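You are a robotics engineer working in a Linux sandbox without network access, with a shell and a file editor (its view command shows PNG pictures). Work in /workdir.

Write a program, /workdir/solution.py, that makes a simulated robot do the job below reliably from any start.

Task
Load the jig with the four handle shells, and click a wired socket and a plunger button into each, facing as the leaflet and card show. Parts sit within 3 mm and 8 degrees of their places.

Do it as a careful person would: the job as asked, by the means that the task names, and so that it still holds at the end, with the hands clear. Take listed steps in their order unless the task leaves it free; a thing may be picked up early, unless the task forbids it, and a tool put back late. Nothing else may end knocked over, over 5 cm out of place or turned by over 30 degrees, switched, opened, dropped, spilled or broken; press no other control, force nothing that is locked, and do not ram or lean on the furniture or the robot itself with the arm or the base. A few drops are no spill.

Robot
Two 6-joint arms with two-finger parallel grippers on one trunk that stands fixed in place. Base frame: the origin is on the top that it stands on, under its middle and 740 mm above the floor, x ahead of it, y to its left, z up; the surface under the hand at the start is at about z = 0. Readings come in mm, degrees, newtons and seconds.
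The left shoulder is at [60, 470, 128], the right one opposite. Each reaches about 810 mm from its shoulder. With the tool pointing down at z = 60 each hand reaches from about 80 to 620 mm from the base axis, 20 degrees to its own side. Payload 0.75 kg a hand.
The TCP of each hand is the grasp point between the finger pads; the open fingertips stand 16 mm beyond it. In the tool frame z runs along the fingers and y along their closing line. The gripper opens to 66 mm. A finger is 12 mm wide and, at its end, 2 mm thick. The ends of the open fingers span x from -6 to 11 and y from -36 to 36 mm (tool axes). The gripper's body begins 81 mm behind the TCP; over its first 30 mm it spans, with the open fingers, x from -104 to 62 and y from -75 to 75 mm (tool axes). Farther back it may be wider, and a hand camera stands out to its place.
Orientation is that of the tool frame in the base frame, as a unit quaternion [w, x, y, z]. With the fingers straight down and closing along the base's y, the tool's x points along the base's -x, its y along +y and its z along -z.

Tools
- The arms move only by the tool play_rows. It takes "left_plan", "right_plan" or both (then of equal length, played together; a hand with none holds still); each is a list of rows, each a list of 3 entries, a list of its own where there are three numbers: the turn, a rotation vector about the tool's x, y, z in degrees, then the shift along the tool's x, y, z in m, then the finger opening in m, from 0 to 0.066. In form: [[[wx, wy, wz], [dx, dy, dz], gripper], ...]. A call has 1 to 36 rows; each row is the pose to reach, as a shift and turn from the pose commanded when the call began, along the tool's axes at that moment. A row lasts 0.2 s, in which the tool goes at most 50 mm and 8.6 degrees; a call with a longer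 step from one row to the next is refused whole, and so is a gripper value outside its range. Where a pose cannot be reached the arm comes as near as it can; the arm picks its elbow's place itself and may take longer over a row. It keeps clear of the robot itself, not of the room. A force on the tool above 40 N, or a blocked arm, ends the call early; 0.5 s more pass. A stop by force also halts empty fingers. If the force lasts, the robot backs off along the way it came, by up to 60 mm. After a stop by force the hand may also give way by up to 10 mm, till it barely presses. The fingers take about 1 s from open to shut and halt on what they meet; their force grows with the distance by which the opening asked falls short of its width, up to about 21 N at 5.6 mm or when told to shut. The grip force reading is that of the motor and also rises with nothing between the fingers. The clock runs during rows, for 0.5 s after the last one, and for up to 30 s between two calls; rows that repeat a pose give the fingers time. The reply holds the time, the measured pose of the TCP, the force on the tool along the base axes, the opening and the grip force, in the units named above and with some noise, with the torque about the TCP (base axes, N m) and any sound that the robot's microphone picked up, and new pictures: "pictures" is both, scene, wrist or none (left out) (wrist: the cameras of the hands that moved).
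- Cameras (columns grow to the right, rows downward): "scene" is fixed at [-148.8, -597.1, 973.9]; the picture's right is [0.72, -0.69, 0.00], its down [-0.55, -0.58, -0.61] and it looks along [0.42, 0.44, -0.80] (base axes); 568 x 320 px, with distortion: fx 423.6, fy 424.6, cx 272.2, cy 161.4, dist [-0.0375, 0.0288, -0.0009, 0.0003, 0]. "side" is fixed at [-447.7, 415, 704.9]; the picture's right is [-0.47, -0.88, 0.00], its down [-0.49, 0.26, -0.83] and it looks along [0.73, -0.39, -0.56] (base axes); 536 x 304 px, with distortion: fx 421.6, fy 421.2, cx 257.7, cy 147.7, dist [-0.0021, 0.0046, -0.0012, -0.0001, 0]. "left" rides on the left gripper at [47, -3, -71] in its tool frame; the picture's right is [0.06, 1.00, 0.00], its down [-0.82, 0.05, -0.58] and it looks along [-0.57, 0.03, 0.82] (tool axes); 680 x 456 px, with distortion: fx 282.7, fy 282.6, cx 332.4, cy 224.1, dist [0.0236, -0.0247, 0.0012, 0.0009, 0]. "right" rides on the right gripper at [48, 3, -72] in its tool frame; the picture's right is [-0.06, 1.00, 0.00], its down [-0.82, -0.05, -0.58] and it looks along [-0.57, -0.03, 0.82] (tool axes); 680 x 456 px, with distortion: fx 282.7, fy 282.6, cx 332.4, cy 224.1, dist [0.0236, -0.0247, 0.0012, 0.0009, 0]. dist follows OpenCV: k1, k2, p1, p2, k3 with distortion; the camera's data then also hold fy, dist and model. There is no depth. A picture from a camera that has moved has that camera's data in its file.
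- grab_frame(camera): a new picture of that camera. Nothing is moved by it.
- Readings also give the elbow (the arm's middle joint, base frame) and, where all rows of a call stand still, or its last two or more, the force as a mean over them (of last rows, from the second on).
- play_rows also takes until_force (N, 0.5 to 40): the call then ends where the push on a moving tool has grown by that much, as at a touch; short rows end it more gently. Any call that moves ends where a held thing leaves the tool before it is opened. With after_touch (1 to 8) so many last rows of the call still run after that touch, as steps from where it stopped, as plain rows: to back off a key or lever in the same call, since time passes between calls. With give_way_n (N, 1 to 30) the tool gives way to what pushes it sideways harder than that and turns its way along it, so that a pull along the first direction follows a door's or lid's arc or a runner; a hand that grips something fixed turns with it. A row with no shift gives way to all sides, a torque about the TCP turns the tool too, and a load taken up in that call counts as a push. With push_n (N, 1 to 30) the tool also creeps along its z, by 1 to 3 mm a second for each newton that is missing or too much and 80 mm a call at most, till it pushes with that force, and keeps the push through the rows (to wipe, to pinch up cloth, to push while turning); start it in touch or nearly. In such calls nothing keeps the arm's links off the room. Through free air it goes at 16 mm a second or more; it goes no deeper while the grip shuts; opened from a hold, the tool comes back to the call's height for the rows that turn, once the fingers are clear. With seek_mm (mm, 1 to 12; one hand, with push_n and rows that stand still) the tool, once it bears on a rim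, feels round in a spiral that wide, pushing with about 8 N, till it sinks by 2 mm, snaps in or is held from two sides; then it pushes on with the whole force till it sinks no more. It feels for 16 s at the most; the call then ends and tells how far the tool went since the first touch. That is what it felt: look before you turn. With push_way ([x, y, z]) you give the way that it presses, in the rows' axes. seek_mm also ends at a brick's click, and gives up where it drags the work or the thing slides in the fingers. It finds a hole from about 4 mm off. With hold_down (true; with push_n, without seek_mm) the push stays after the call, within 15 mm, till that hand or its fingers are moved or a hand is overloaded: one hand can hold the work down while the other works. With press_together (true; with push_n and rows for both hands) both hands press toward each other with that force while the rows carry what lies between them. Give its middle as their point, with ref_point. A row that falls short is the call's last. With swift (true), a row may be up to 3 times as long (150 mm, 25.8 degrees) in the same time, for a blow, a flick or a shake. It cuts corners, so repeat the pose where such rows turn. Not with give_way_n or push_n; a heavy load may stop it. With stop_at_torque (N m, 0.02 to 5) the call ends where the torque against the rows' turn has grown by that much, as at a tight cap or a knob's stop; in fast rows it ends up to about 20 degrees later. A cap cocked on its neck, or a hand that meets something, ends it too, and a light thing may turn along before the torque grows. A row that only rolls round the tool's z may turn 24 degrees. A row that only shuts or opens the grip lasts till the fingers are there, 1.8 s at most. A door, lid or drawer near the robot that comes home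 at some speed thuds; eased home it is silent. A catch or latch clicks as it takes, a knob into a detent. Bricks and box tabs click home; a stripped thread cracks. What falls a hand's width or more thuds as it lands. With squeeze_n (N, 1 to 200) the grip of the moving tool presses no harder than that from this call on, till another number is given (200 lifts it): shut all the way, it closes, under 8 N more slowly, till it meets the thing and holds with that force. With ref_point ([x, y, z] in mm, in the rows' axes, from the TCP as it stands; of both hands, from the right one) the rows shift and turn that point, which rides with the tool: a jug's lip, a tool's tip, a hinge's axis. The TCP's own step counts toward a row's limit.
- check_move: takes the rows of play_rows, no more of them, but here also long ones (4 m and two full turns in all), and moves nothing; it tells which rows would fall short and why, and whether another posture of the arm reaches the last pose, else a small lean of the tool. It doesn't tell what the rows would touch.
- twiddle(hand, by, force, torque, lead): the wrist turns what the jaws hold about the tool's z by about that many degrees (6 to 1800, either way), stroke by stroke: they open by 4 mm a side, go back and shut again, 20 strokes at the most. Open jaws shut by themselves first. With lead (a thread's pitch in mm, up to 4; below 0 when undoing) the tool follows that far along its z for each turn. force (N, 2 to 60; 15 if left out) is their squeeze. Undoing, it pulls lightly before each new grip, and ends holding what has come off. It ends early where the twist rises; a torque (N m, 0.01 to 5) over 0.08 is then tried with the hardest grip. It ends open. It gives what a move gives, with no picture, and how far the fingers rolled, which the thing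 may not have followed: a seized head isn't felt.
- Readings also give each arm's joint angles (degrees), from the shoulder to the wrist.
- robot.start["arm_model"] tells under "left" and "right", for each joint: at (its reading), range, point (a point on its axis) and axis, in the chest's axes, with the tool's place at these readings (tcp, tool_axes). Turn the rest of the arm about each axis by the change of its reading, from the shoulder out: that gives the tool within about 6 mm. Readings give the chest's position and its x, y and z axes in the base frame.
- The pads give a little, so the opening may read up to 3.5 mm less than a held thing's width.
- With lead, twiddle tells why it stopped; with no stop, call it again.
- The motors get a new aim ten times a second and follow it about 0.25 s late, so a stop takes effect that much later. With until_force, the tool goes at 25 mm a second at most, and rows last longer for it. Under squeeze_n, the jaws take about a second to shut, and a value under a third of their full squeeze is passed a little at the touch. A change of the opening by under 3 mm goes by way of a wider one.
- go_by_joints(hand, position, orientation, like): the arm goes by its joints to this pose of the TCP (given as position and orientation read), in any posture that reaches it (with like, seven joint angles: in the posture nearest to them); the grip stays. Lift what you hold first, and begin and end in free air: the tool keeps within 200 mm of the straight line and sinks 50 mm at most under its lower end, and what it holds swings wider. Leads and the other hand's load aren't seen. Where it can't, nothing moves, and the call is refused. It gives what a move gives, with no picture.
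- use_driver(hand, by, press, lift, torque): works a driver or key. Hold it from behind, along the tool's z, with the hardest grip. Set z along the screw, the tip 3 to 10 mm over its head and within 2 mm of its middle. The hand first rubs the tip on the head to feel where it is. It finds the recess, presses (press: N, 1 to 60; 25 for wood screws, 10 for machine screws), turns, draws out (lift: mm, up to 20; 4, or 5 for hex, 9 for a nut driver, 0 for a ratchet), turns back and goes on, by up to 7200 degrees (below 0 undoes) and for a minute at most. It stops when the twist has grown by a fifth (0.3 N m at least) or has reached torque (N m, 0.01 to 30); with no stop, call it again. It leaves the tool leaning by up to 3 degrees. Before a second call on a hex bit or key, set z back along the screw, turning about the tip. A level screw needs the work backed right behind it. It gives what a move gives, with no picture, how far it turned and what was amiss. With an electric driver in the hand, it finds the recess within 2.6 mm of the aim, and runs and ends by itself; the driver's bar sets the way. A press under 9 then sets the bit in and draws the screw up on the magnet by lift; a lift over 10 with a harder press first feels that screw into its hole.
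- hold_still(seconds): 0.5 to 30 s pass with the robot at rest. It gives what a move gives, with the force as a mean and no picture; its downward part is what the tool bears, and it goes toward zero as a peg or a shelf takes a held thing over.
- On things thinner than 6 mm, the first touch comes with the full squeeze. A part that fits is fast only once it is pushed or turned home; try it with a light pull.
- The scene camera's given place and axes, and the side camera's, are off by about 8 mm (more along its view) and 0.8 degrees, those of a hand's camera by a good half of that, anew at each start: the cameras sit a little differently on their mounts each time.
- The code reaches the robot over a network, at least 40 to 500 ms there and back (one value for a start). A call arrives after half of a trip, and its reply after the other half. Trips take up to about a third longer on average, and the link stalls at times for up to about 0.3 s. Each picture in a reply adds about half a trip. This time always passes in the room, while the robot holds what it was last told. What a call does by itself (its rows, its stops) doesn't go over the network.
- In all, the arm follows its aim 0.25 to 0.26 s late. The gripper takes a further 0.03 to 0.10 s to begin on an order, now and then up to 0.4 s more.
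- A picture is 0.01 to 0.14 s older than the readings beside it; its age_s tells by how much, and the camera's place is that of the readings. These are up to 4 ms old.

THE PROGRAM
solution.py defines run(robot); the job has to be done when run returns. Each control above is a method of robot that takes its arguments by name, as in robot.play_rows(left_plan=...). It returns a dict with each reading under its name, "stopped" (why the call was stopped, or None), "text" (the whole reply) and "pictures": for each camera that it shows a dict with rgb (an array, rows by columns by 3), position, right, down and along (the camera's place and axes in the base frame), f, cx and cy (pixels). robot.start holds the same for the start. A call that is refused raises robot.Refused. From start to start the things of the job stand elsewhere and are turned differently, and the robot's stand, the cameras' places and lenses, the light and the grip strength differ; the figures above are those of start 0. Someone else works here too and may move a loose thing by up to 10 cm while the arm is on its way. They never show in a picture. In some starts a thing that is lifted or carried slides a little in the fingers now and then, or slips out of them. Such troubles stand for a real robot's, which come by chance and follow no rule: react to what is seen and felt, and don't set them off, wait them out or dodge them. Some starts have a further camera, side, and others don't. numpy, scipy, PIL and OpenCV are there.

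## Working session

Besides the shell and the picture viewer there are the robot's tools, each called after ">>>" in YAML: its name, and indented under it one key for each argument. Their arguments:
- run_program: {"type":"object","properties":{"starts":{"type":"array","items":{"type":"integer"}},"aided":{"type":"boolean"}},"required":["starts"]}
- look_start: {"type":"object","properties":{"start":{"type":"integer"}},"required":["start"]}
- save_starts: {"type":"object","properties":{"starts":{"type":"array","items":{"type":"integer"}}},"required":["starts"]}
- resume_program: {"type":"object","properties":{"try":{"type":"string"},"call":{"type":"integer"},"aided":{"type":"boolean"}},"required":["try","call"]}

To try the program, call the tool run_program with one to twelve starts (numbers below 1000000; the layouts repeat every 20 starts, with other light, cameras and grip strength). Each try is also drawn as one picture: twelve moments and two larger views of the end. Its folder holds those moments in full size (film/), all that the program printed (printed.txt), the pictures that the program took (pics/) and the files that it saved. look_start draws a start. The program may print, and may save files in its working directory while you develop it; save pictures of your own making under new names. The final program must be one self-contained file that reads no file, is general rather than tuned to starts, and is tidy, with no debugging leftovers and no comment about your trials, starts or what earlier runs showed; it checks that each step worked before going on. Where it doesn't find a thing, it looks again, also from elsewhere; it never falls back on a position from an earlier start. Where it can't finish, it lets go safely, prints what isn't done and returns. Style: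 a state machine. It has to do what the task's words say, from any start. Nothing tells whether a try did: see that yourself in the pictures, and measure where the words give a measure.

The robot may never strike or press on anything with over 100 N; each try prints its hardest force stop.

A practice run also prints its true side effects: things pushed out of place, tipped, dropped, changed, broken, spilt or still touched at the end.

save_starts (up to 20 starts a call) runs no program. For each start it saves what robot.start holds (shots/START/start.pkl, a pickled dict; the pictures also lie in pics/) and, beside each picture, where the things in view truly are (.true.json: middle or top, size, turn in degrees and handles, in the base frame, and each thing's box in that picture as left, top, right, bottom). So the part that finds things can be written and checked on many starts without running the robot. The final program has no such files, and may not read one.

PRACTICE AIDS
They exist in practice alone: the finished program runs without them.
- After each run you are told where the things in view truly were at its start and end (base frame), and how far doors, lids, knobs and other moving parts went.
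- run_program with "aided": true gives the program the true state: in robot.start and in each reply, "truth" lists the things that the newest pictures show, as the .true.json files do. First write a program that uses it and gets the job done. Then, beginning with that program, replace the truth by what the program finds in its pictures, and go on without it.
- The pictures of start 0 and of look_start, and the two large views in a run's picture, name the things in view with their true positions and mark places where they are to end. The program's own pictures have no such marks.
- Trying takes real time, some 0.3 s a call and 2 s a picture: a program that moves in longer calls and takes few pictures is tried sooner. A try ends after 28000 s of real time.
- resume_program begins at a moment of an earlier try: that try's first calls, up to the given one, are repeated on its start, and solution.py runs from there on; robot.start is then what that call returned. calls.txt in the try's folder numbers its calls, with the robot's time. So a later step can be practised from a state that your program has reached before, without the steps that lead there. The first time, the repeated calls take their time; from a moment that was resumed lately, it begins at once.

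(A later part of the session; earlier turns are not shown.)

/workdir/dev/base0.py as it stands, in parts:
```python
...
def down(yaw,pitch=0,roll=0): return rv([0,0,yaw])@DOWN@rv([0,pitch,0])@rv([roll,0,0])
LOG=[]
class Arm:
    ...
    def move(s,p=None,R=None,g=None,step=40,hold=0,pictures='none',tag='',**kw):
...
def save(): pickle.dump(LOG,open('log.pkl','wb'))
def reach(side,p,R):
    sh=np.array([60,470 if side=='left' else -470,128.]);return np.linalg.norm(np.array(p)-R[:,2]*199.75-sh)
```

View /workdir/v/m.png

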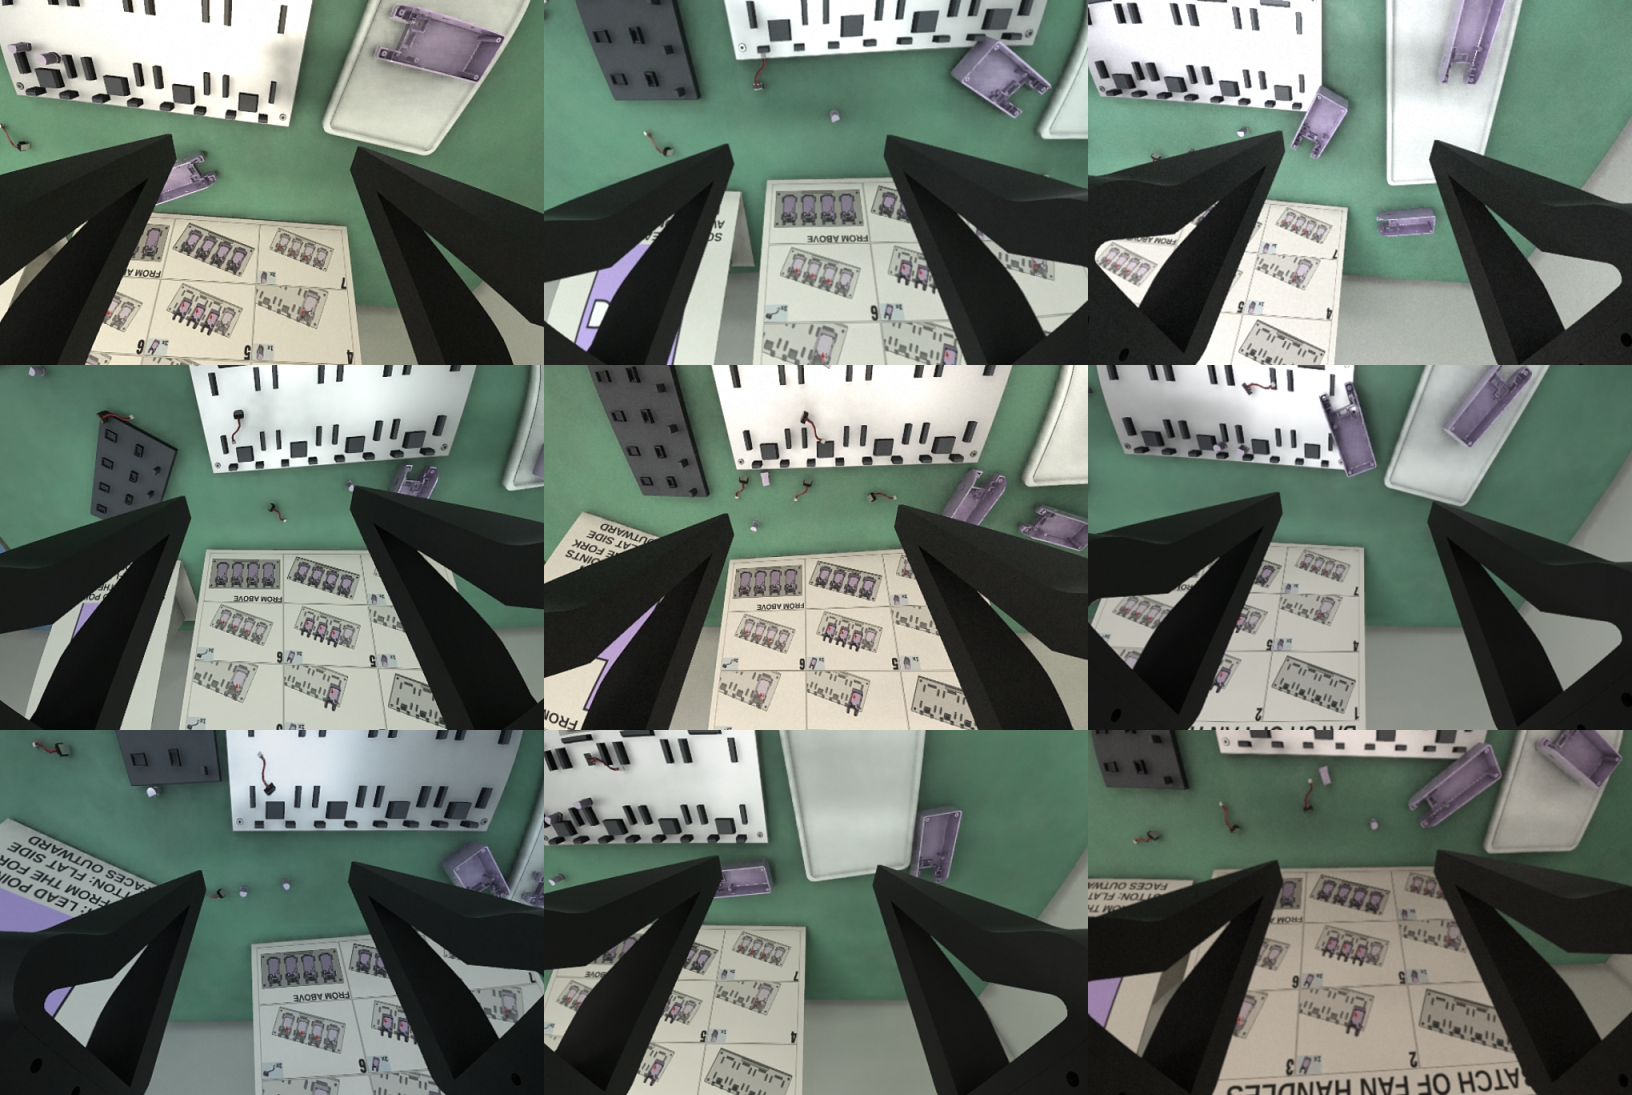

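```bash
cd /workdir; cat > dev/kin.py <<'E'
class Kin:
    def __init__(s,model,chest=(0,0,128)):
        k=[0,1,3,4,5,6];s.at=np.array(model['at'])[k];s.rng=np.array(model['range'])[k]
        s.pt=np.array(model['point'])[k]+chest;s.ax=np.array(model['axis'])[k];s.ax/=np.linalg.norm(s.ax,axis=1)[:,None]
        s.T0=np.eye(4);s.T0[:3,:3]=Rot.from_matrix(np.array(model['tool_axes']).T).as_matrix();s.T0[:3,3]=np.array(model['tcp'])+chest
    def fk(s,q,full=False):
        M=np.eye(4);A=[];P=[]
        for a,p,d in zip(s.ax,s.pt,q-s.at):
            A.append(M[:3,:3]@a);P.append(M[:3,:3]@p+M[:3,3]);E=np.eye(4);E[:3,:3]=cv2.Rodrigues(a*np.radians(d))[0];E[:3,3]=p-E[:3,:3]@p;M=M@E
        M=M@s.T0
        return (M,np.array(A),np.array(P)) if full else M
    def ik(s,G,q):
        q=np.array(q,float)
        for _ in range(40):
            M,A,P=s.fk(q,True);e=np.r_[G[:3,3]-M[:3,3],200*Rot.from_matrix(G[:3,:3]@M[:3,:3].T).as_rotvec()]
            if np.abs(e).max()<1e-3: return q
            J=np.c_[np.cross(A,M[:3,3]-P),200*A].T;d=np.degrees(np.linalg.solve(J.T@J+np.eye(6),J.T@e));q+=d*min(1,25/np.abs(d).max())
        return None
E
cat dev/base0.py dev/kin.py > solution.py; cat >> solution.py <<'E'
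def run(robot):
    rng=np.random.default_rng(int(abs(robot.start['left_position'][0])*10))
    A={h:Arm(robot,h) for h in ('left','right')}
    LOG.append(('start',None,None,None,robot.start))
    A['left'].move([250,330,280])
    for h,sg in (('right',-1),('left',1)):
        a=A[h];K=Kin(robot.start['arm_model'][h]);n=0;yaw=0
        for g in (66,44,22,8,0):
            a.move([290,sg*90,170],down(0,20),g=g,hold=4,pictures='wrist',tag='fing')
        while n<18:
            y=-sg*rng.uniform(-70,170);R=down(y,rng.choice([0,0,rng.uniform(-10,40)]),rng.choice([0,rng.uniform(-20,20)]))
            tg=np.array([290+rng.uniform(-40,40),rng.uniform(-60,60)+sg*50,10]);c=np.array([47.5,0,-71.5]);al=np.array([-.57,0,.82]);p=tg-R@(c+al*rng.uniform(140,300))
            if reach(h,p,R)>590 or p[2]<85 or p[2]>220 or p[0]>370 or p[0]<170 or abs(y-yaw)>150: continue
            a.move(p,R,g=66,pictures='wrist',tag='cal',hold=1);n+=1;yaw=y
        p=np.array([300,sg*50,90.]);a.move(p+[0,0,50],down(0));a.move(p,down(0),pictures='wrist',tag='st')
        for ax in range(3):
            for k,d in enumerate([2]*6+[-2]*12+[2]*6):
                p=p+np.eye(3)[ax]*d*(2 if ax==2 else 1);a.move(p,pictures='wrist' if k%6==5 else 'none',tag='st%d'%ax)
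        a.move([250,sg*330,280],down(0))
    save()
E
```

```text
(no output)
```

>>> run_program:
  starts: [3,13]

```text
start 3: the program ran to its end; ended at 321 s after 197 calls; force stops 0; side effects: none; picture: runs/005_start3/film.png
truly, at the start (base frame, mm): handle shell middle [579.0, 374.0, 14.0], turned -79.0 degrees; handle shell middle [275.0, 386.0, 24.0], turned 1.0 degrees; handle shell middle [180.0, 146.0, 14.0], turned -33.0 degrees; handle shell middle [400.0, 210.0, 21.0], turned -27.0 degrees; wired socket middle [247.0, -260.0, 8.0], turned -78.0 degrees; plunger button middle [233.0, -189.0, 10.0], turned 175.0 degrees; wired socket middle [489.0, -70.0, 2.0], turned 154.0 degrees; plunger button middle [213.0, -160.0, 10.0], turned -81.0 degrees; wired socket middle [203.0, -121.0, 2.0], turned 118.0 degrees; plunger button middle [468.0, 2.0, 10.0], turned -128.0 degrees; wired socket middle [492.0, -273.0, 17.0], turned -138.0 degrees; plunger button middle [421.0, 96.0, 10.0], turned -86.0 degrees; long parts block middle [379.0, -224.0, 14.0], turned -100.0 degrees; narrow foam tray middle [343.0, 378.0, 8.0], turned -81.0 degrees; leaflet middle [650.0, 50.0, 133.0], turned -92.0 degrees; detail card middle [616.0, -341.0, 133.0], turned -80.0 degrees
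truly, at the end (base frame, mm): handle shell middle [579.0, 374.0, 14.0], turned -79.0 degrees; handle shell middle [275.0, 386.0, 24.0], turned 1.0 degrees; handle shell middle [180.0, 146.0, 14.0], turned -33.0 degrees; handle shell middle [400.0, 210.0, 21.0], turned -27.0 degrees; wired socket middle [247.0, -260.0, 8.0], turned -78.0 degrees; plunger button middle [233.0, -189.0, 10.0], turned 175.0 degrees; wired socket middle [489.0, -70.0, 2.0], turned 154.0 degrees; plunger button middle [213.0, -160.0, 10.0], turned -81.0 degrees; wired socket middle [203.0, -121.0, 2.0], turned 118.0 degrees; plunger button middle [468.0, 2.0, 10.0], turned -128.0 degrees; wired socket middle [492.0, -273.0, 17.0], turned -138.0 degrees; plunger button middle [421.0, 96.0, 10.0], turned -86.0 degrees; narrow foam tray middle [343.0, 378.0, 8.0], turned -81.0 degrees; long parts block middle [379.0, -224.0, 14.0], turned -100.0 degrees; detail card middle [616.0, -341.0, 133.0], turned -80.0 degrees
.2] [1.8 0.7 0. ] F [1.5, -2.9, -6.8] w 65.8 None
left st2 t=293.2 cmd [300.  50. 102.] err [ -2.3   2.5 -18.4] [1.9 0.8 0. ] F [-0.8, 1.5, -7.7] w 65.8 None
left st2 t=294.4 cmd [300.  50. 106.] err [ -1.2   3.  -18.4] [1.9 0.9 0. ] F [-1.7, 1.0, -8.3] w 65.8 None
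left st2 t=295.6 cmd [300.  50. 110.] err [ -0.4   1.6 -17.7] [1.9 0.8 0. ] F [-0.9, 1.0, -7.6] w 65.8 None
left st2 t=296.7 cmd [300.  50. 114.] err [ -0.9   2.3 -17.7] [1.9 0.8 0. ] F [-1.3, 1.1, -7.7] w 65.8 None
left st2 t=297.9 cmd [300.  50. 110.] err [ -0.7   1.8 -12.9] [1.8 0.7 0. ] F [3.9, -8.1, -1.7] w 65.8 None
left st2 t=299.1 cmd [300.  50. 106.] err [ 0.6 -0.2 -8.5] [1.3 0.3 0. ] F [7.8, -13.3, 2.5] w 65.8 None
left st2 t=300.3 cmd [300.  50. 102.] err [ 0.9 -0.9 -5.5] [0.9 0.2 0. ] F [6.9, -12.2, 2.4] w 65.8 None
left st2 t=301.4 cmd [300.  50.  98.] err [ 0.3  0.3 -6. ] [0.9 0.2 0. ] F [7.6, -12.1, 3.2] w 65.8 None
left st2 t=302.5 cmd [300.  50.  94.] err [ 0.6 -0.1 -3.7] [0.7 0.1 0. ] F [6.6, -10.9, 3.7] w 65.8 None
left st2 t=303.7 cmd [300.  50.  90.] err [ 0.7 -0.6 -1.3] [0.5 0.  0. ] F [5.0, -7.9, 3.6] w 65.8 None
left st2 t=305.0 cmd [300.  50.  86.] err [ 1.  -0.8 -0.1] [ 0.2 -0.2  0. ] F [3.8, -8.2, 4.4] w 65.8 None
left st2 t=306.1 cmd [300.  50.  82.] err [ 1.1 -0.8  2.1] [ 0.  -0.3  0. ] F [3.7, -6.6, 4.4] w 65.8 None
left st2 t=307.2 cmd [300.  50.  78.] err [ 1.1 -1.1  4.1] [-0.1 -0.3  0. ] F [1.0, -2.2, 4.2] w 65.8 None
left st2 t=308.4 cmd [300.  50.  74.] err [ 1.2 -1.2  5.4] [-0.3 -0.5  0. ] F [1.8, -3.0, 5.7] w 65.8 None
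left st2 t=309.5 cmd [300.  50.  70.] err [ 1.1 -1.5  5. ] [-0.3 -0.5  0. ] F [2.4, -3.5, 6.7] w 65.8 None
left st2 t=310.6 cmd [300.  50.  66.] err [ 1.1 -1.4  5.7] [-0.3 -0.5  0. ] F [2.6, -2.9, 5.8] w 65.8 None
left st2 t=311.9 cmd [300.  50.  70.] err [ 0.8 -1.   1.3] [-0.2 -0.3  0. ] F [-4.2, 6.0, 0.3] w 65.8 None
left st2 t=313.0 cmd [300.  50.  74.] err [ 0.   0.8 -2.8] [ 0.3 -0.1  0. ] F [-4.3, 8.4, -2.6] w 65.8 None
left st2 t=314.1 cmd [300.  50.  78.] err [-0.5  1.7 -5.7] [0.7 0.1 0. ] F [-5.8, 11.3, -4.1] w 65.8 None
left st2 t=315.2 cmd [300.  50.  82.] err [-1.   2.1 -8.2] [0.9 0.2 0. ] F [-3.1, 4.6, -4.7] w 65.8 None
left st2 t=316.4 cmd [300.  50.  86.] err [ -1.    2.5 -10.4] [1.  0.5 0. ] F [-4.2, 7.8, -6.0] w 65.8 None
left st2 t=317.5 cmd [300.  50.  90.] err [ -1.    2.2 -11.9] [1.3 0.5 0. ] F [-3.9, 6.7, -6.2] w 65.8 None
left  t=320.4 cmd [250. 330. 280.] err [-0.1 -1.  -4.4] [0.2 0.2 0. ] F [3.0, -3.2, -1.7] w 65.8 None

start 13: the program ran to its end; ended at 246 s after 197 calls; force stops 0; side effects: none; picture: runs/005_start13/film.png
truly, at the start (base frame, mm): handle shell middle [28.0, 189.0, 14.0], turned 105.0 degrees; handle shell middle [223.0, 282.0, 24.0], turned -91.0 degrees; handle shell middle [291.0, 278.0, 24.0], turned -86.0 degrees; handle shell middle [350.0, 89.0, 14.0], turned 70.0 degrees; wired socket middle [127.0, -110.0, 2.0], turned -100.0 degrees; plunger button middle [368.0, -261.0, 10.0], turned -134.0 degrees; wired socket middle [332.0, -103.0, 2.0], turned -75.0 degrees; plunger button middle [354.0, -221.0, 10.0], turned 97.0 degrees; wired socket middle [191.0, -353.0, 2.0], turned 58.0 degrees; plunger button middle [314.0, -330.0, 4.0], turned -44.0 degrees; wired socket middle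 [123.0, -262.0, 2.0], turned -159.0 degrees; plunger button middle [352.0, -38.0, 10.0], turned 121.0 degrees; leaflet middle [529.0, 31.0, 133.0], turned -85.0 degrees; long parts block middle [238.0, -243.0, 14.0], turned -101.0 degrees; detail card middle [533.0, -390.0, 133.0], turned -86.0 degrees; narrow foam tray middle [257.0, 280.0, 8.0], turned -88.0 degrees
truly, at the end (base frame, mm): handle shell middle [28.0, 189.0, 14.0], turned 105.0 degrees; handle shell middle [223.0, 282.0, 24.0], turned -91.0 degrees; handle shell middle [291.0, 278.0, 24.0], turned -86.0 degrees; handle shell middle [350.0, 89.0, 14.0], turned 70.0 degrees; wired socket middle [127.0, -110.0, 2.0], turned -100.0 degrees; plunger button middle [368.0, -261.0, 10.0], turned -134.0 degrees; wired socket middle [332.0, -103.0, 2.0], turned -75.0 degrees; plunger button middle [354.0, -221.0, 10.0], turned 97.0 degrees; wired socket middle [191.0, -353.0, 2.0], turned 58.0 degrees; plunger button middle [314.0, -330.0, 4.0], turned -44.0 degrees; wired socket middle [123.0, -262.0, 2.0], turned -159.0 degrees; plunger button middle [352.0, -38.0, 10.0], turned 121.0 degrees; narrow foam tray middle [257.0, 280.0, 8.0], turned -88.0 degrees; long parts block middle [238.0, -243.0, 14.0], turned -101.0 degrees; detail card middle [533.0, -390.0, 133.0], turned -86.0 degrees; leaflet middle [529.0, 31.0, 133.0], turned -85.0 degrees
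] w 65.6 None
left st2 t=226.2 cmd [300.  50. 102.] err [ -2.3   1.7 -15. ] [ 1.5  0.8 -0.2] F [-2.2, 1.5, -8.5] w 65.6 None
left st2 t=227.1 cmd [300.  50. 106.] err [ -2.2   2.3 -15.2] [ 1.6  0.8 -0.2] F [-1.8, 1.3, -9.1] w 65.6 None
left st2 t=227.9 cmd [300.  50. 110.] err [ -2.    1.6 -15.3] [ 1.5  0.8 -0.2] F [-2.0, 1.7, -8.1] w 65.6 None
left st2 t=228.7 cmd [300.  50. 114.] err [ -1.8   1.6 -15.6] [ 1.5  0.8 -0.2] F [-1.3, 1.2, -8.7] w 65.6 None
left st2 t=229.5 cmd [300.  50. 110.] err [ -1.4   0.9 -11.2] [ 1.3  0.7 -0.2] F [7.6, -12.3, -2.0] w 65.6 None
left st2 t=230.3 cmd [300.  50. 106.] err [-0.7 -0.2 -8.1] [ 0.9  0.5 -0.2] F [9.7, -18.0, 2.0] w 65.6 None
left st2 t=231.1 cmd [300.  50. 102.] err [-0.5 -0.3 -6.2] [ 0.7  0.3 -0.2] F [8.3, -16.3, 1.4] w 65.6 None
left st2 t=231.9 cmd [300.  50.  98.] err [ 0.1 -1.1 -3.4] [ 0.5  0.2 -0.2] F [6.2, -11.0, 1.6] w 65.6 None
left st2 t=232.8 cmd [300.  50.  94.] err [ 0.4 -1.6 -0.7] [ 0.1  0.  -0.2] F [6.4, -11.8, 2.5] w 65.6 None
left st2 t=233.6 cmd [300.  50.  90.] err [ 0.2 -1.2  0.3] [ 0.   0.  -0.2] F [6.3, -10.7, 4.3] w 65.6 None
left st2 t=234.4 cmd [300.  50.  86.] err [ 0. -1.  1.] [-0.1 -0.1 -0.2] F [5.6, -10.1, 3.9] w 65.6 None
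left st2 t=235.2 cmd [300.  50.  82.] err [ 0.5 -1.8  3.8] [-0.5 -0.3 -0.2] F [4.1, -7.1, 4.2] w 65.6 None
left st2 t=236.1 cmd [300.  50.  78.] err [ 0.4 -1.7  5.5] [-0.5 -0.3 -0.2] F [3.6, -6.1, 5.1] w 65.6 None
left st2 t=236.9 cmd [300.  50.  74.] err [-0.1 -0.9  6. ] [-0.6 -0.3 -0.2] F [2.6, -6.1, 5.3] w 65.6 None
left st2 t=237.7 cmd [300.  50.  70.] err [ 0.3 -1.2  8. ] [-0.8 -0.5 -0.2] F [2.5, -5.1, 4.8] w 65.6 None
left st2 t=238.5 cmd [300.  50.  66.] err [ 0.9 -1.9  8.7] [-0.8 -0.5 -0.2] F [1.1, -2.8, 4.6] w 65.6 None
left st2 t=239.4 cmd [300.  50.  70.] err [ 0.6 -1.4  4.4] [-0.6 -0.3 -0.2] F [-3.8, 5.9, 0.0] w 65.6 None
left st2 t=240.2 cmd [300.  50.  74.] err [-0.1 -0.1  0.4] [-0.2 -0.2 -0.2] F [-2.7, 4.0, -1.2] w 65.6 None
left st2 t=241.0 cmd [300.  50.  78.] err [-0.8  1.1 -3.6] [ 0.1  0.  -0.2] F [-2.4, 4.5, -2.7] w 65.6 None
left st2 t=241.8 cmd [300.  50.  82.] err [-1.4  1.9 -6.1] [ 0.5  0.2 -0.2] F [-5.2, 11.1, -4.3] w 65.6 None
left st2 t=242.6 cmd [300.  50.  86.] err [-1.2  1.6 -6.5] [ 0.6  0.2 -0.2] F [-4.4, 8.1, -5.9] w 65.6 None
left st2 t=243.4 cmd [300.  50.  90.] err [-1.5  2.  -8.6] [ 0.8  0.5 -0.2] F [-4.6, 6.7, -5.8] w 65.6 None
left  t=245.9 cmd [250. 330. 280.] err [ 1.3 -2.8 -3.2] [0.  0.2 0.1] F [2.2, -3.5, -3.7] w 65.6 None
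```

```bash
cd /workdir/runs; ls; grep "right st" 005*/printed.txt | cut -c7-130
```

```text
002_start1
003_start0
004_start0
005_start13
005_start3
art13/printed.txt:right st t=64.6 cmd [300. -50.  90.] err [1.2 1.4 7.1] [ 0.3 -0.6  0.1] F [2.7, 3.4, 5.7] w 66.0 None
art13/printed.txt:right st0 t=65.5 cmd [302. -50.  90.] err [0.8 0.2 5.3] [ 0.3 -0.6 -0.1] F [-0.3, 0.6, 5.1] w 66.0 None
art13/printed.txt:right st0 t=66.4 cmd [304. -50.  90.] err [-0.1 -0.5  4.1] [ 0.1 -0.5 -0.1] F [-6.6, -10.9, -1.3] w 66.0 N
art13/printed.txt:right st0 t=67.2 cmd [306. -50.  90.] err [-0.3 -1.2  2.9] [-0.1 -0.5 -0.1] F [-10.1, -16.3, -4.3] w 66.0 
art13/printed.txt:right st0 t=68.0 cmd [308. -50.  90.] err [-0.6 -0.8  2.7] [-0.1 -0.5 -0.1] F [-11.1, -17.2, -3.8] w 66.0 
art13/printed.txt:right st0 t=68.8 cmd [310. -50.  90.] err [-0.7 -0.6  2.4] [-0.1 -0.5 -0.1] F [-9.9, -16.6, -5.1] w 66.0 N
art13/printed.txt:right st0 t=69.7 cmd [312. -50.  90.] err [ 0.2 -1.1  2.8] [-0.1 -0.5 -0.1] F [-11.2, -16.6, -3.4] w 66.0 
art13/printed.txt:right st0 t=70.5 cmd [310. -50.  90.] err [ 2.7 -1.   2.5] [-0.1 -0.5 -0.1] F [-0.8, -2.3, 1.8] w 66.0 Non
art13/printed.txt:right st0 t=71.3 cmd [308. -50.  90.] err [ 3.3 -0.2  2.4] [-0.1 -0.3  0.1] F [1.7, 1.5, 1.4] w 66.0 None
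art13/printed.txt:right st0 t=72.2 cmd [306. -50.  90.] err [ 3.2 -0.3  1.2] [-0.2 -0.3  0.1] F [6.1, 9.4, 4.0] w 66.0 None
art13/printed.txt:right st0 t=73.0 cmd [304. -50.  90.] err [ 2.7 -0.3 -1. ] [-0.5 -0.2  0.1] F [6.0, 10.1, 4.1] w 66.0 None
art13/printed.txt:right st0 t=73.8 cmd [302. -50.  90.] err [ 3.3  0.5 -1.6] [-0.5 -0.1  0.1] F [7.2, 10.6, 3.5] w 66.0 None
art13/printed.txt:right st0 t=74.5 cmd [300. -50.  90.] err [ 2.1 -0.3 -4.8] [-0.9  0.   0. ] F [7.5, 12.7, 3.0] w 66.0 None
art13/printed.txt:right st0 t=75.4 cmd [298. -50.  90.] err [ 2.3 -0.5 -6. ] [-1.   0.1  0. ] F [8.3, 13.9, 1.7] w 66.0 None
art13/printed.txt:right st0 t=76.2 cmd [296. -50.  90.] err [ 1.8 -0.3 -7.6] [-1.1  0.2  0.1] F [9.7, 15.2, 2.0] w 66.0 None
art13/printed.txt:right st0 t=77.1 cmd [294. -50.  90.] err [ 1.8 -0.6 -8.9] [-1.4  0.3  0.1] F [9.9, 16.1, 1.0] w 66.0 None
art13/printed.txt:right st0 t=77.9 cmd [292. -50.  90.] err [  1.7  -1.2 -10.7] [-1.6  0.3  0.1] F [10.7, 17.3, 0.3] w 66.0 
art13/printed.txt:right st0 t=78.7 cmd [290. -50.  90.] err [  2.6  -1.  -11. ] [-1.6  0.3  0.1] F [10.7, 18.6, 0.6] w 66.0 
art13/printed.txt:right st0 t=79.5 cmd [288. -50.  90.] err [  2.1  -0.4 -10.8] [-1.5  0.3  0.1] F [10.7, 17.3, 0.0] w 66.0 
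art13/printed.txt:right st0 t=80.4 cmd [290. -50.  90.] err [  0.1  -0.5 -10.7] [-1.5  0.3  0.1] F [1.9, 5.9, -3.7] w 66.0 N
art13/printed.txt:right st0 t=81.2 cmd [292. -50.  90.] err [ -0.8  -0.8 -10.4] [-1.5  0.5 -0.1] F [-1.0, 0.7, -5.4] w 66.0 
art13/printed.txt:right st0 t=82.0 cmd [294. -50.  90.] err [ -1.4  -1.5 -10. ] [-1.5  0.3 -0.1] F [-4.1, -6.2, -7.1] w 66.0
art13/printed.txt:right st0 t=82.8 cmd [296. -50.  90.] err [-2.  -2.1 -9.2] [-1.4  0.3 -0.1] F [-4.9, -7.8, -7.3] w 66.0 No
art13/printed.txt:right st0 t=83.7 cmd [298. -50.  90.] err [-2.6 -1.4 -7.9] [-1.1  0.2 -0.1] F [-5.3, -7.7, -4.8] w 66.0 No
art13/printed.txt:right st0 t=84.5 cmd [300. -50.  90.] err [-2.3 -1.5 -6.6] [-1.   0.1 -0.1] F [-5.1, -9.7, -5.1] w 66.0 No
art13/printed.txt:right st1 t=85.4 cmd [300. -48.  90.] err [-0.9 -1.8 -3.5] [-0.7 -0.1 -0.1] F [-8.1, -13.2, -4.5] w 66.0 N
art13/printed.txt:right st1 t=86.2 cmd [300. -46.  90.] err [ 0.3 -1.2  0.8] [-0.3 -0.3 -0.1] F [-9.6, -16.7, -4.2] w 66.0 N
art13/printed.txt:right st1 t=87.0 cmd [300. -44.  90.] err [ 0.6 -1.1  1.9] [-0.1 -0.5  0. ] F [-8.5, -17.3, -4.0] w 66.0 N
art13/printed.txt:right st1 t=87.8 cmd [300. -42.  90.] err [ 1.1 -2.1  2.5] [-0.1 -0.5  0. ] F [-7.9, -17.1, -4.1] w 66.0 N
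art13/printed.txt:right st1 t=88.7 cmd [300. -40.  90.] err [ 1.8 -2.1  2. ] [-0.1 -0.5  0.1] F [-9.6, -17.3, -3.9] w 66.0 N
art13/printed.txt:right st1 t=89.5 cmd [300. -38.  90.] err [ 1.9 -2.   1.7] [-0.1 -0.5  0.1] F [-9.0, -17.5, -2.8] w 66.0 N
art13/printed.txt:right st1 t=90.4 cmd [300. -40.  90.] err [1.9 0.1 1.7] [-0.1 -0.5  0.1] F [3.3, 3.6, 3.6] w 66.0 None
art13/printed.txt:right st1 t=91.2 cmd [300. -42.  90.] err [ 1.   1.  -0.2] [-0.3 -0.3  0.1] F [5.3, 10.4, 4.4] w 66.0 None
art13/printed.txt:right st1 t=92.0 cmd [300. -44.  90.] err [-0.1  1.4 -2.8] [-0.7 -0.1  0.1] F [6.9, 13.2, 3.3] w 66.0 None
art13/printed.txt:right st1 t=92.8 cmd [300. -46.  90.] err [ 0.2  1.1 -5.6] [-0.9  0.  -0.1] F [7.2, 14.1, 1.9] w 66.0 None
art13/printed.txt:right st1 t=93.6 cmd [300. -48.  90.] err [-0.3 -0.1 -9.3] [-1.4  0.3 -0.1] F [9.3, 18.0, 0.6] w 66.0 None
art13/printed.txt:right st1 t=94.4 cmd [300. -50.  90.] err [ -0.3   0.  -11.7] [-1.5  0.5 -0.1] F [10.4, 18.7, 0.6] w 66.0 
art13/printed.txt:right st1 t=95.3 cmd [300. -52.  90.] err [ -0.6   0.5 -12. ] [-1.6  0.5 -0.1] F [10.1, 18.0, -0.2] w 66.0
art13/printed.txt:right st1 t=96.1 cmd [300. -54.  90.] err [ -0.7   1.1 -12.3] [-1.6  0.5 -0.1] F [9.5, 18.6, -0.1] w 66.0 
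art13/printed.txt:right st1 t=96.9 cmd [300. -56.  90.] err [ -0.5   1.3 -11.5] [-1.5  0.5 -0.1] F [9.7, 18.5, 0.5] w 66.0 N
art13/printed.txt:right st1 t=97.7 cmd [300. -58.  90.] err [ -0.7   2.1 -11.4] [-1.5  0.5 -0.1] F [9.3, 18.2, 0.0] w 66.0 N
art13/printed.txt:right st1 t=98.5 cmd [300. -60.  90.] err [  0.3   1.3 -11.4] [-1.5  0.5 -0.1] F [8.9, 18.5, 0.0] w 66.0 N
art13/printed.txt:right st1 t=99.3 cmd [300. -62.  90.] err [  0.2   0.7 -10.9] [-1.5  0.5 -0.1] F [9.9, 17.7, 0.8] w 66.0 N
art13/printed.txt:right st1 t=100.2 cmd [300. -60.  90.] err [  0.2  -1.4 -10.8] [-1.4  0.5 -0.1] F [1.6, 1.9, -3.3] w 66.0 
art13/printed.txt:right st1 t=101.0 cmd [300. -58.  90.] err [  0.3  -3.3 -10.6] [-1.4  0.5 -0.1] F [0.2, -1.3, -4.2] w 66.0
art13/printed.txt:right st1 t=101.8 cmd [300. -56.  90.] err [ 0.  -3.  -8.1] [-1.1  0.2  0. ] F [-4.8, -8.6, -5.7] w 66.0 N
art13/printed.txt:right st1 t=102.7 cmd [300. -54.  90.] err [ 0.6 -2.2 -3.9] [-0.7 -0.1  0.1] F [-6.7, -12.2, -4.4] w 66.0 
art13/printed.txt:right st1 t=103.5 cmd [300. -52.  90.] err [ 0.6 -2.9 -1.8] [-0.5 -0.2  0.1] F [-7.8, -13.5, -4.5] w 66.0 
art13/printed.txt:right st1 t=104.3 cmd [300. -50.  90.] err [ 0.1 -1.9  1.1] [-0.3 -0.3  0.1] F [-8.6, -14.6, -3.8] w 66.0 
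art13/printed.txt:right st2 t=105.2 cmd [300. -50.  94.] err [ 0.2 -1.2  0.2] [-0.3 -0.3  0. ] F [-8.4, -14.9, -4.4] w 66.0 
art13/printed.txt:right st2 t=106.0 cmd [300. -50.  98.] err [ 0.3 -1.3 -2.2] [-0.3 -0.2  0. ] F [-8.1, -13.9, -4.5] w 66.0 
art13/printed.txt:right st2 t=106.9 cmd [300. -50. 102.] err [ 0.2 -1.2 -3. ] [-0.6 -0.1  0. ] F [-7.9, -12.3, -4.8] w 66.0 
art13/printed.txt:right st2 t=107.7 cmd [300. -50. 106.] err [ 0.7 -0.8 -3. ] [-0.7 -0.1  0. ] F [-7.8, -12.5, -5.0] w 66.0 
art13/printed.txt:right st2 t=108.5 cmd [300. -50. 110.] err [ 0.  -1.9 -6.9] [-1.   0.1  0. ] F [-5.3, -8.5, -6.5] w 66.0 N
art13/printed.txt:right st2 t=109.3 cmd [300. -50. 114.] err [ 0.1 -2.1 -8.5] [-1.1  0.2  0. ] F [-4.3, -8.5, -6.9] w 66.0 N
art13/printed.txt:right st2 t=110.2 cmd [300. -50. 110.] err [ 0.6 -0.7 -3.6] [-0.8  0.   0. ] F [3.9, 5.3, 1.5] w 66.0 None
art13/printed.txt:right st2 t=111.0 cmd [300. -50. 106.] err [ 1.3  0.6 -0.5] [-0.5 -0.3  0. ] F [6.2, 10.5, 4.5] w 66.0 Non
art13/printed.txt:right st2 t=111.8 cmd [300. -50. 102.] err [1.7 1.1 1.6] [-0.1 -0.5  0. ] F [4.8, 8.0, 4.6] w 66.0 None
art13/printed.txt:right st2 t=112.7 cmd [300. -50.  98.] err [2.  1.6 3.9] [ 0.1 -0.5  0. ] F [3.1, 5.4, 6.3] w 66.0 None
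art13/printed.txt:right st2 t=113.5 cmd [300. -50.  94.] err [1.9 1.5 5.9] [ 0.2 -0.6  0. ] F [3.9, 6.3, 5.7] w 66.0 None
art13/printed.txt:right st2 t=114.3 cmd [300. -50.  90.] err [1.8 1.5 7. ] [ 0.2 -0.6  0.1] F [2.5, 4.2, 6.7] w 66.0 None
art13/printed.txt:right st2 t=115.1 cmd [300. -50.  86.] err [1.5 1.2 7.8] [ 0.2 -0.7  0.1] F [3.1, 5.0, 5.8] w 66.0 None
art13/printed.txt:right st2 t=116.0 cmd [300. -50.  82.] err [1.6 1.4 7.7] [ 0.5 -0.7  0.1] F [2.4, 3.5, 5.1] w 66.0 None
art13/printed.txt:right st2 t=116.8 cmd [300. -50.  78.] err [1.5 1.4 7.1] [ 0.2 -0.6  0.1] F [1.6, 4.1, 5.9] w 66.0 None
art13/printed.txt:right st2 t=117.6 cmd [300. -50.  74.] err [1.5 1.3 7.2] [ 0.3 -0.7  0.1] F [2.8, 4.0, 5.9] w 66.0 None
art13/printed.txt:right st2 t=118.4 cmd [300. -50.  70.] err [1.  1.8 7.1] [ 0.3 -0.7  0. ] F [2.3, 3.4, 6.5] w 66.0 None
art13/printed.txt:right st2 t=119.2 cmd [300. -50.  66.] err [1.  2.  6.7] [ 0.3 -0.6  0.1] F [2.5, 3.6, 6.0] w 66.0 None
art13/printed.txt:right st2 t=120.1 cmd [300. -50.  70.] err [0.5 0.6 1.8] [-0.1 -0.3  0.1] F [-6.7, -9.1, -2.0] w 66.0 None
art13/printed.txt:right st2 t=120.9 cmd [300. -50.  74.] err [-0.7 -1.  -2. ] [-0.5 -0.2  0. ] F [-7.1, -12.2, -4.1] w 66.0 
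art13/printed.txt:right st2 t=121.7 cmd [300. -50.  78.] err [-1.1 -1.6 -5.1] [-0.8  0.   0. ] F [-7.0, -11.7, -4.2] w 66.0 
art13/printed.txt:right st2 t=122.5 cmd [300. -50.  82.] err [-0.8 -1.7 -6.7] [-1.   0.1  0. ] F [-5.9, -10.5, -5.9] w 66.0 
art13/printed.txt:right st2 t=123.3 cmd [300. -50.  86.] err [-1.1 -2.4 -9.6] [-1.1  0.2  0. ] F [-3.6, -5.5, -6.1] w 66.0 N
art13/printed.txt:right st2 t=124.2 cmd [300. -50.  90.] err [ -0.9  -2.4 -11.8] [-1.4  0.3  0. ] F [-5.3, -6.9, -6.9] w 66.
art3/printed.txt:right st t=76.3 cmd [300. -50.  90.] err [2.6 0.1 9. ] [ 0.7 -0.6  0.3] F [1.0, 2.9, 4.9] w 66.0 None
art3/printed.txt:right st0 t=77.6 cmd [302. -50.  90.] err [ 0.3 -0.2  7.3] [ 0.7 -0.6 -0.1] F [-2.8, -4.9, 2.4] w 66.0 None
art3/printed.txt:right st0 t=78.8 cmd [304. -50.  90.] err [-1.3 -0.4  5. ] [ 0.5 -0.5 -0.2] F [-7.6, -11.5, -0.9] w 66.0 No
art3/printed.txt:right st0 t=80.0 cmd [306. -50.  90.] err [-1.5  0.7  5.4] [ 0.6 -0.6 -0.2] F [-9.8, -15.0, -2.3] w 66.0 No
art3/printed.txt:right st0 t=81.1 cmd [308. -50.  90.] err [-1.3  1.1  5.4] [ 0.6 -0.6 -0.2] F [-9.0, -14.8, -2.3] w 66.0 No
art3/printed.txt:right st0 t=82.3 cmd [310. -50.  90.] err [-1.1  0.2  5.4] [ 0.6 -0.6 -0.2] F [-9.5, -13.9, -3.0] w 66.0 No
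art3/printed.txt:right st0 t=83.4 cmd [312. -50.  90.] err [-1.3  0.7  4.8] [ 0.6 -0.6 -0.2] F [-9.2, -13.6, -2.8] w 66.0 No
art3/printed.txt:right st0 t=84.7 cmd [310. -50.  90.] err [0.9 0.7 4.8] [ 0.6 -0.6 -0.2] F [-2.2, -3.7, -0.1] w 66.0 None
art3/printed.txt:right st0 t=85.9 cmd [308. -50.  90.] err [1.3 0.9 4.3] [ 0.5 -0.5 -0.1] F [3.3, 4.1, 3.8] w 66.0 None
art3/printed.txt:right st0 t=87.1 cmd [306. -50.  90.] err [ 1.1 -0.6  1.3] [ 0.1 -0.3 -0.1] F [5.4, 6.3, 4.4] w 66.0 None
art3/printed.txt:right st0 t=88.3 cmd [304. -50.  90.] err [ 1.9 -0.7 -0.2] [ 0.  -0.2 -0.1] F [5.8, 7.9, 3.9] w 66.0 None
art3/printed.txt:right st0 t=89.4 cmd [302. -50.  90.] err [ 1.5 -0.4 -0.9] [-0.2 -0.1 -0.2] F [6.2, 8.7, 3.4] w 66.0 None
art3/printed.txt:right st0 t=90.5 cmd [300. -50.  90.] err [ 2.1 -0.8 -2.4] [-0.3  0.  -0.2] F [6.4, 9.7, 2.5] w 66.0 None
art3/printed.txt:right st0 t=91.8 cmd [298. -50.  90.] err [ 2.   0.  -3.1] [-0.5  0.  -0.2] F [6.6, 10.5, 1.7] w 66.0 None
art3/printed.txt:right st0 t=93.0 cmd [296. -50.  90.] err [ 1.2 -0.8 -5.2] [-0.7  0.1 -0.2] F [8.4, 11.5, 1.8] w 66.0 None
art3/printed.txt:right st0 t=94.1 cmd [294. -50.  90.] err [ 0.4 -1.2 -7.7] [-0.9  0.3 -0.2] F [8.5, 13.6, 1.4] w 66.0 None
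art3/printed.txt:right st0 t=95.2 cmd [292. -50.  90.] err [ 1.3 -0.8 -7.7] [-0.9  0.3 -0.2] F [6.8, 10.7, -0.8] w 66.0 None
art3/printed.txt:right st0 t=96.4 cmd [290. -50.  90.] err [ 0.4 -0.6 -8.8] [-1.1  0.3 -0.1] F [10.2, 16.4, -0.1] w 66.0 Non
art3/printed.txt:right st0 t=97.5 cmd [288. -50.  90.] err [  0.2  -1.1 -11.2] [-1.3  0.3 -0.1] F [10.4, 16.5, 0.2] w 66.0 N
art3/printed.txt:right st0 t=98.8 cmd [290. -50.  90.] err [ -2.   -1.2 -11.1] [-1.3  0.5 -0.1] F [3.6, 8.1, -3.6] w 66.0 No
art3/printed.txt:right st0 t=99.9 cmd [292. -50.  90.] err [ -2.5  -1.1 -10. ] [-1.1  0.2 -0.2] F [-3.0, -3.3, -5.6] w 66.0 
art3/printed.txt:right st0 t=101.0 cmd [294. -50.  90.] err [-2.4 -1.  -8.5] [-0.8  0.2 -0.2] F [-2.6, -0.8, -5.4] w 66.0 No
art3/printed.txt:right st0 t=102.2 cmd [296. -50.  90.] err [-2.2 -1.  -7. ] [-0.7  0.1 -0.2] F [-3.7, -5.2, -6.1] w 66.0 No
art3/printed.txt:right st0 t=103.6 cmd [298. -50.  90.] err [-2.  -0.4 -5. ] [-0.5  0.  -0.2] F [-4.4, -5.8, -4.8] w 66.0 No
art3/printed.txt:right st0 t=104.7 cmd [300. -50.  90.] err [-1.4 -0.4 -3. ] [-0.2 -0.2 -0.3] F [-5.5, -8.4, -4.2] w 66.0 No
art3/printed.txt:right st1 t=106.0 cmd [300. -48.  90.] err [-0.4 -0.8 -0.7] [ 0.1 -0.3 -0.3] F [-6.2, -10.8, -3.2] w 66.0 N
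art3/printed.txt:right st1 t=107.2 cmd [300. -46.  90.] err [ 0.7 -0.6  2.9] [ 0.5 -0.5 -0.3] F [-8.0, -13.2, -2.9] w 66.0 N
art3/printed.txt:right st1 t=108.3 cmd [300. -44.  90.] err [ 0.7 -0.8  5. ] [ 0.6 -0.6 -0.2] F [-8.6, -15.7, -1.9] w 66.0 N
art3/printed.txt:right st1 t=109.4 cmd [300. -42.  90.] err [ 0.9 -1.1  5.6] [ 0.6 -0.6 -0.2] F [-7.5, -14.2, -2.4] w 66.0 N
art3/printed.txt:right st1 t=110.5 cmd [300. -40.  90.] err [ 0.9 -1.5  5.9] [ 0.6 -0.6 -0.2] F [-8.1, -15.5, -2.6] w 66.0 N
art3/printed.txt:right st1 t=111.7 cmd [300. -38.  90.] err [ 0.9 -1.4  6.2] [ 0.6 -0.6 -0.2] F [-8.6, -16.3, -2.3] w 66.0 N
art3/printed.txt:right st1 t=113.0 cmd [300. -40.  90.] err [0.9 0.8 6.2] [ 0.6 -0.6 -0.2] F [2.6, 2.6, 4.0] w 66.0 None
art3/printed.txt:right st1 t=114.2 cmd [300. -42.  90.] err [0.3 1.2 3.7] [ 0.2 -0.3 -0.2] F [4.0, 7.3, 3.8] w 66.0 None
art3/printed.txt:right st1 t=115.3 cmd [300. -44.  90.] err [-0.7  1.  -0.2] [-0.1 -0.2 -0.2] F [3.7, 9.1, 3.0] w 66.0 None
art3/printed.txt:right st1 t=116.4 cmd [300. -46.  90.] err [-1.1  1.4 -2.4] [-0.5 -0.1 -0.2] F [4.8, 10.9, 2.2] w 66.0 None
art3/printed.txt:right st1 t=117.5 cmd [300. -48.  90.] err [-1.7  1.4 -4.9] [-0.7  0.1 -0.2] F [6.6, 13.6, 0.5] w 66.0 None
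art3/printed.txt:right st1 t=118.7 cmd [300. -50.  90.] err [-1.9  0.8 -8.1] [-1.   0.2 -0.3] F [8.0, 16.3, 1.3] w 66.0 None
art3/printed.txt:right st1 t=120.0 cmd [300. -52.  90.] err [-1.3  1.1 -9.8] [-1.1  0.3 -0.3] F [8.7, 16.9, 0.1] w 66.0 None
art3/printed.txt:right st1 t=121.0 cmd [300. -54.  90.] err [ -1.3   1.1 -11.3] [-1.3  0.5 -0.3] F [9.2, 17.8, -0.8] w 66.0 
art3/printed.txt:right st1 t=122.2 cmd [300. -56.  90.] err [ -1.5   1.1 -11.3] [-1.3  0.5 -0.3] F [8.7, 18.3, -0.9] w 66.0 
art3/printed.txt:right st1 t=123.3 cmd [300. -58.  90.] err [ -1.5   1.3 -11. ] [-1.3  0.5 -0.2] F [9.0, 17.7, -0.6] w 66.0 
art3/printed.txt:right st1 t=124.5 cmd [300. -60.  90.] err [ -1.    0.9 -10.7] [-1.3  0.5 -0.2] F [8.8, 17.3, -0.9] w 66.0 
art3/printed.txt:right st1 t=125.6 cmd [300. -62.  90.] err [ -1.1   0.6 -10.5] [-1.3  0.5 -0.2] F [9.3, 17.2, -1.1] w 66.0 
art3/printed.txt:right st1 t=127.0 cmd [300. -60.  90.] err [ -1.1  -1.7 -10.1] [-1.3  0.3 -0.2] F [0.5, 0.6, -4.7] w 66.0 N
art3/printed.txt:right st1 t=128.1 cmd [300. -58.  90.] err [-0.5 -2.5 -9. ] [-1.   0.3 -0.2] F [-1.9, -3.8, -6.2] w 66.0 No
art3/printed.txt:right st1 t=129.2 cmd [300. -56.  90.] err [ 0.7 -1.9 -5.1] [-0.5  0.  -0.2] F [-2.8, -6.5, -5.3] w 66.0 No
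art3/printed.txt:right st1 t=130.4 cmd [300. -54.  90.] err [ 0.9 -1.8 -2.1] [-0.2 -0.2 -0.1] F [-3.8, -7.6, -3.9] w 66.0 No
art3/printed.txt:right st1 t=131.7 cmd [300. -52.  90.] err [ 1.4 -0.9  1.6] [ 0.1 -0.3 -0.2] F [-6.0, -11.4, -3.2] w 66.0 N
art3/printed.txt:right st1 t=132.9 cmd [300. -50.  90.] err [ 1.2 -1.4  2.7] [ 0.3 -0.5 -0.2] F [-6.5, -13.0, -2.6] w 66.0 N
art3/printed.txt:right st2 t=134.2 cmd [300. -50.  94.] err [ 1.1 -1.3  1. ] [ 0.2 -0.3 -0.2] F [-5.5, -11.7, -3.2] w 66.0 N
art3/printed.txt:right st2 t=135.2 cmd [300. -50.  98.] err [ 0.8 -1.6 -1. ] [ 0.  -0.3 -0.2] F [-5.0, -10.6, -4.6] w 66.0 N
art3/printed.txt:right st2 t=136.4 cmd [300. -50. 102.] err [ 0.5 -1.6 -2.9] [-0.1 -0.2 -0.2] F [-3.8, -8.8, -4.9] w 66.0 No
art3/printed.txt:right st2 t=137.5 cmd [300. -50. 106.] err [ 0.1 -1.7 -4.9] [-0.5 -0.1 -0.2] F [-4.0, -7.0, -5.5] w 66.0 No
art3/printed.txt:right st2 t=138.7 cmd [300. -50. 110.] err [-0.3 -2.2 -6.9] [-0.6  0.1 -0.2] F [-2.8, -5.9, -6.3] w 66.0 No
art3/printed.txt:right st2 t=139.8 cmd [300. -50. 114.] err [ 0.3 -1.3 -6.8] [-0.6  0.  -0.2] F [-2.2, -3.8, -5.4] w 66.0 No
art3/printed.txt:right st2 t=141.2 cmd [300. -50. 110.] err [ 0.3 -1.  -2.4] [-0.5  0.  -0.2] F [4.5, 6.0, 2.2] w 66.0 None
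art3/printed.txt:right st2 t=142.3 cmd [300. -50. 106.] err [1.  0.1 0.6] [-0.2 -0.2 -0.2] F [6.5, 9.1, 2.7] w 66.0 None
art3/printed.txt:right st2 t=143.5 cmd [300. -50. 102.] err [0.9 0.  1.6] [ 0.  -0.3 -0.2] F [4.7, 6.7, 2.9] w 66.0 None
art3/printed.txt:right st2 t=144.6 cmd [300. -50.  98.] err [0.9 0.6 4.1] [ 0.2 -0.5 -0.2] F [3.3, 5.6, 4.0] w 66.0 None
art3/printed.txt:right st2 t=145.8 cmd [300. -50.  94.] err [1.  0.4 5.2] [ 0.3 -0.5 -0.2] F [3.6, 4.1, 4.5] w 66.0 None
art3/printed.txt:right st2 t=146.9 cmd [300. -50.  90.] err [1.2 1.4 8.4] [ 0.7 -0.7 -0.2] F [1.8, 3.0, 5.6] w 66.0 None
art3/printed.txt:right st2 t=148.2 cmd [300. -50.  86.] err [1.1 0.9 8.7] [ 0.7 -0.7 -0.2] F [1.6, 2.5, 5.1] w 66.0 None
art3/printed.txt:right st2 t=149.4 cmd [300. -50.  82.] err [1.2 1.4 9. ] [ 0.8 -0.7 -0.2] F [0.5, 0.7, 5.9] w 66.0 None
art3/printed.txt:right st2 t=150.6 cmd [300. -50.  78.] err [1.2 0.8 9.1] [ 0.8 -0.8 -0.2] F [1.7, 1.9, 5.3] w 66.0 None
art3/printed.txt:right st2 t=151.7 cmd [300. -50.  74.] err [1.  0.7 9.1] [ 0.8 -0.7 -0.2] F [0.5, 1.3, 5.5] w 66.0 None
art3/printed.txt:right st2 t=152.8 cmd [300. -50.  70.] err [1.4 1.5 9.7] [ 0.8 -0.7 -0.2] F [1.8, 1.4, 5.7] w 66.0 None
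art3/printed.txt:right st2 t=154.0 cmd [300. -50.  66.] err [ 1.4  1.6 10.1] [ 0.8 -0.8 -0.2] F [0.3, 1.3, 5.3] w 66.0 None
art3/printed.txt:right st2 t=155.3 cmd [300. -50.  70.] err [1.2 1.5 5.7] [ 0.8 -0.7 -0.2] F [-1.6, -3.4, 0.8] w 66.0 None
art3/printed.txt:right st2 t=156.4 cmd [300. -50.  74.] err [ 0.1 -0.3  1.4] [ 0.3 -0.6 -0.2] F [-3.6, -7.3, -1.4] w 66.0 No
art3/printed.txt:right st2 t=157.6 cmd [300. -50.  78.] err [-0.9 -1.8 -2.2] [-0.2 -0.2 -0.2] F [-4.2, -9.7, -4.6] w 66.0 No
art3/printed.txt:right st2 t=158.8 cmd [300. -50.  82.] err [-0.9 -2.  -4.5] [-0.5 -0.1 -0.2] F [-4.1, -7.1, -5.5] w 66.0 No
art3/printed.txt:right st2 t=159.9 cmd [300. -50.  86.] err [-0.8 -1.6 -5. ] [-0.6  0.  -0.2] F [-3.5, -6.7, -4.2] w 66.0 No
art3/printed.txt:right st2 t=160.9 cmd [300. -50.  90.] err [-1.2 -2.1 -7.6] [-0.8  0.2 -0.2] F [-2.9, -4.2, -6.0] w 66.0 No
```

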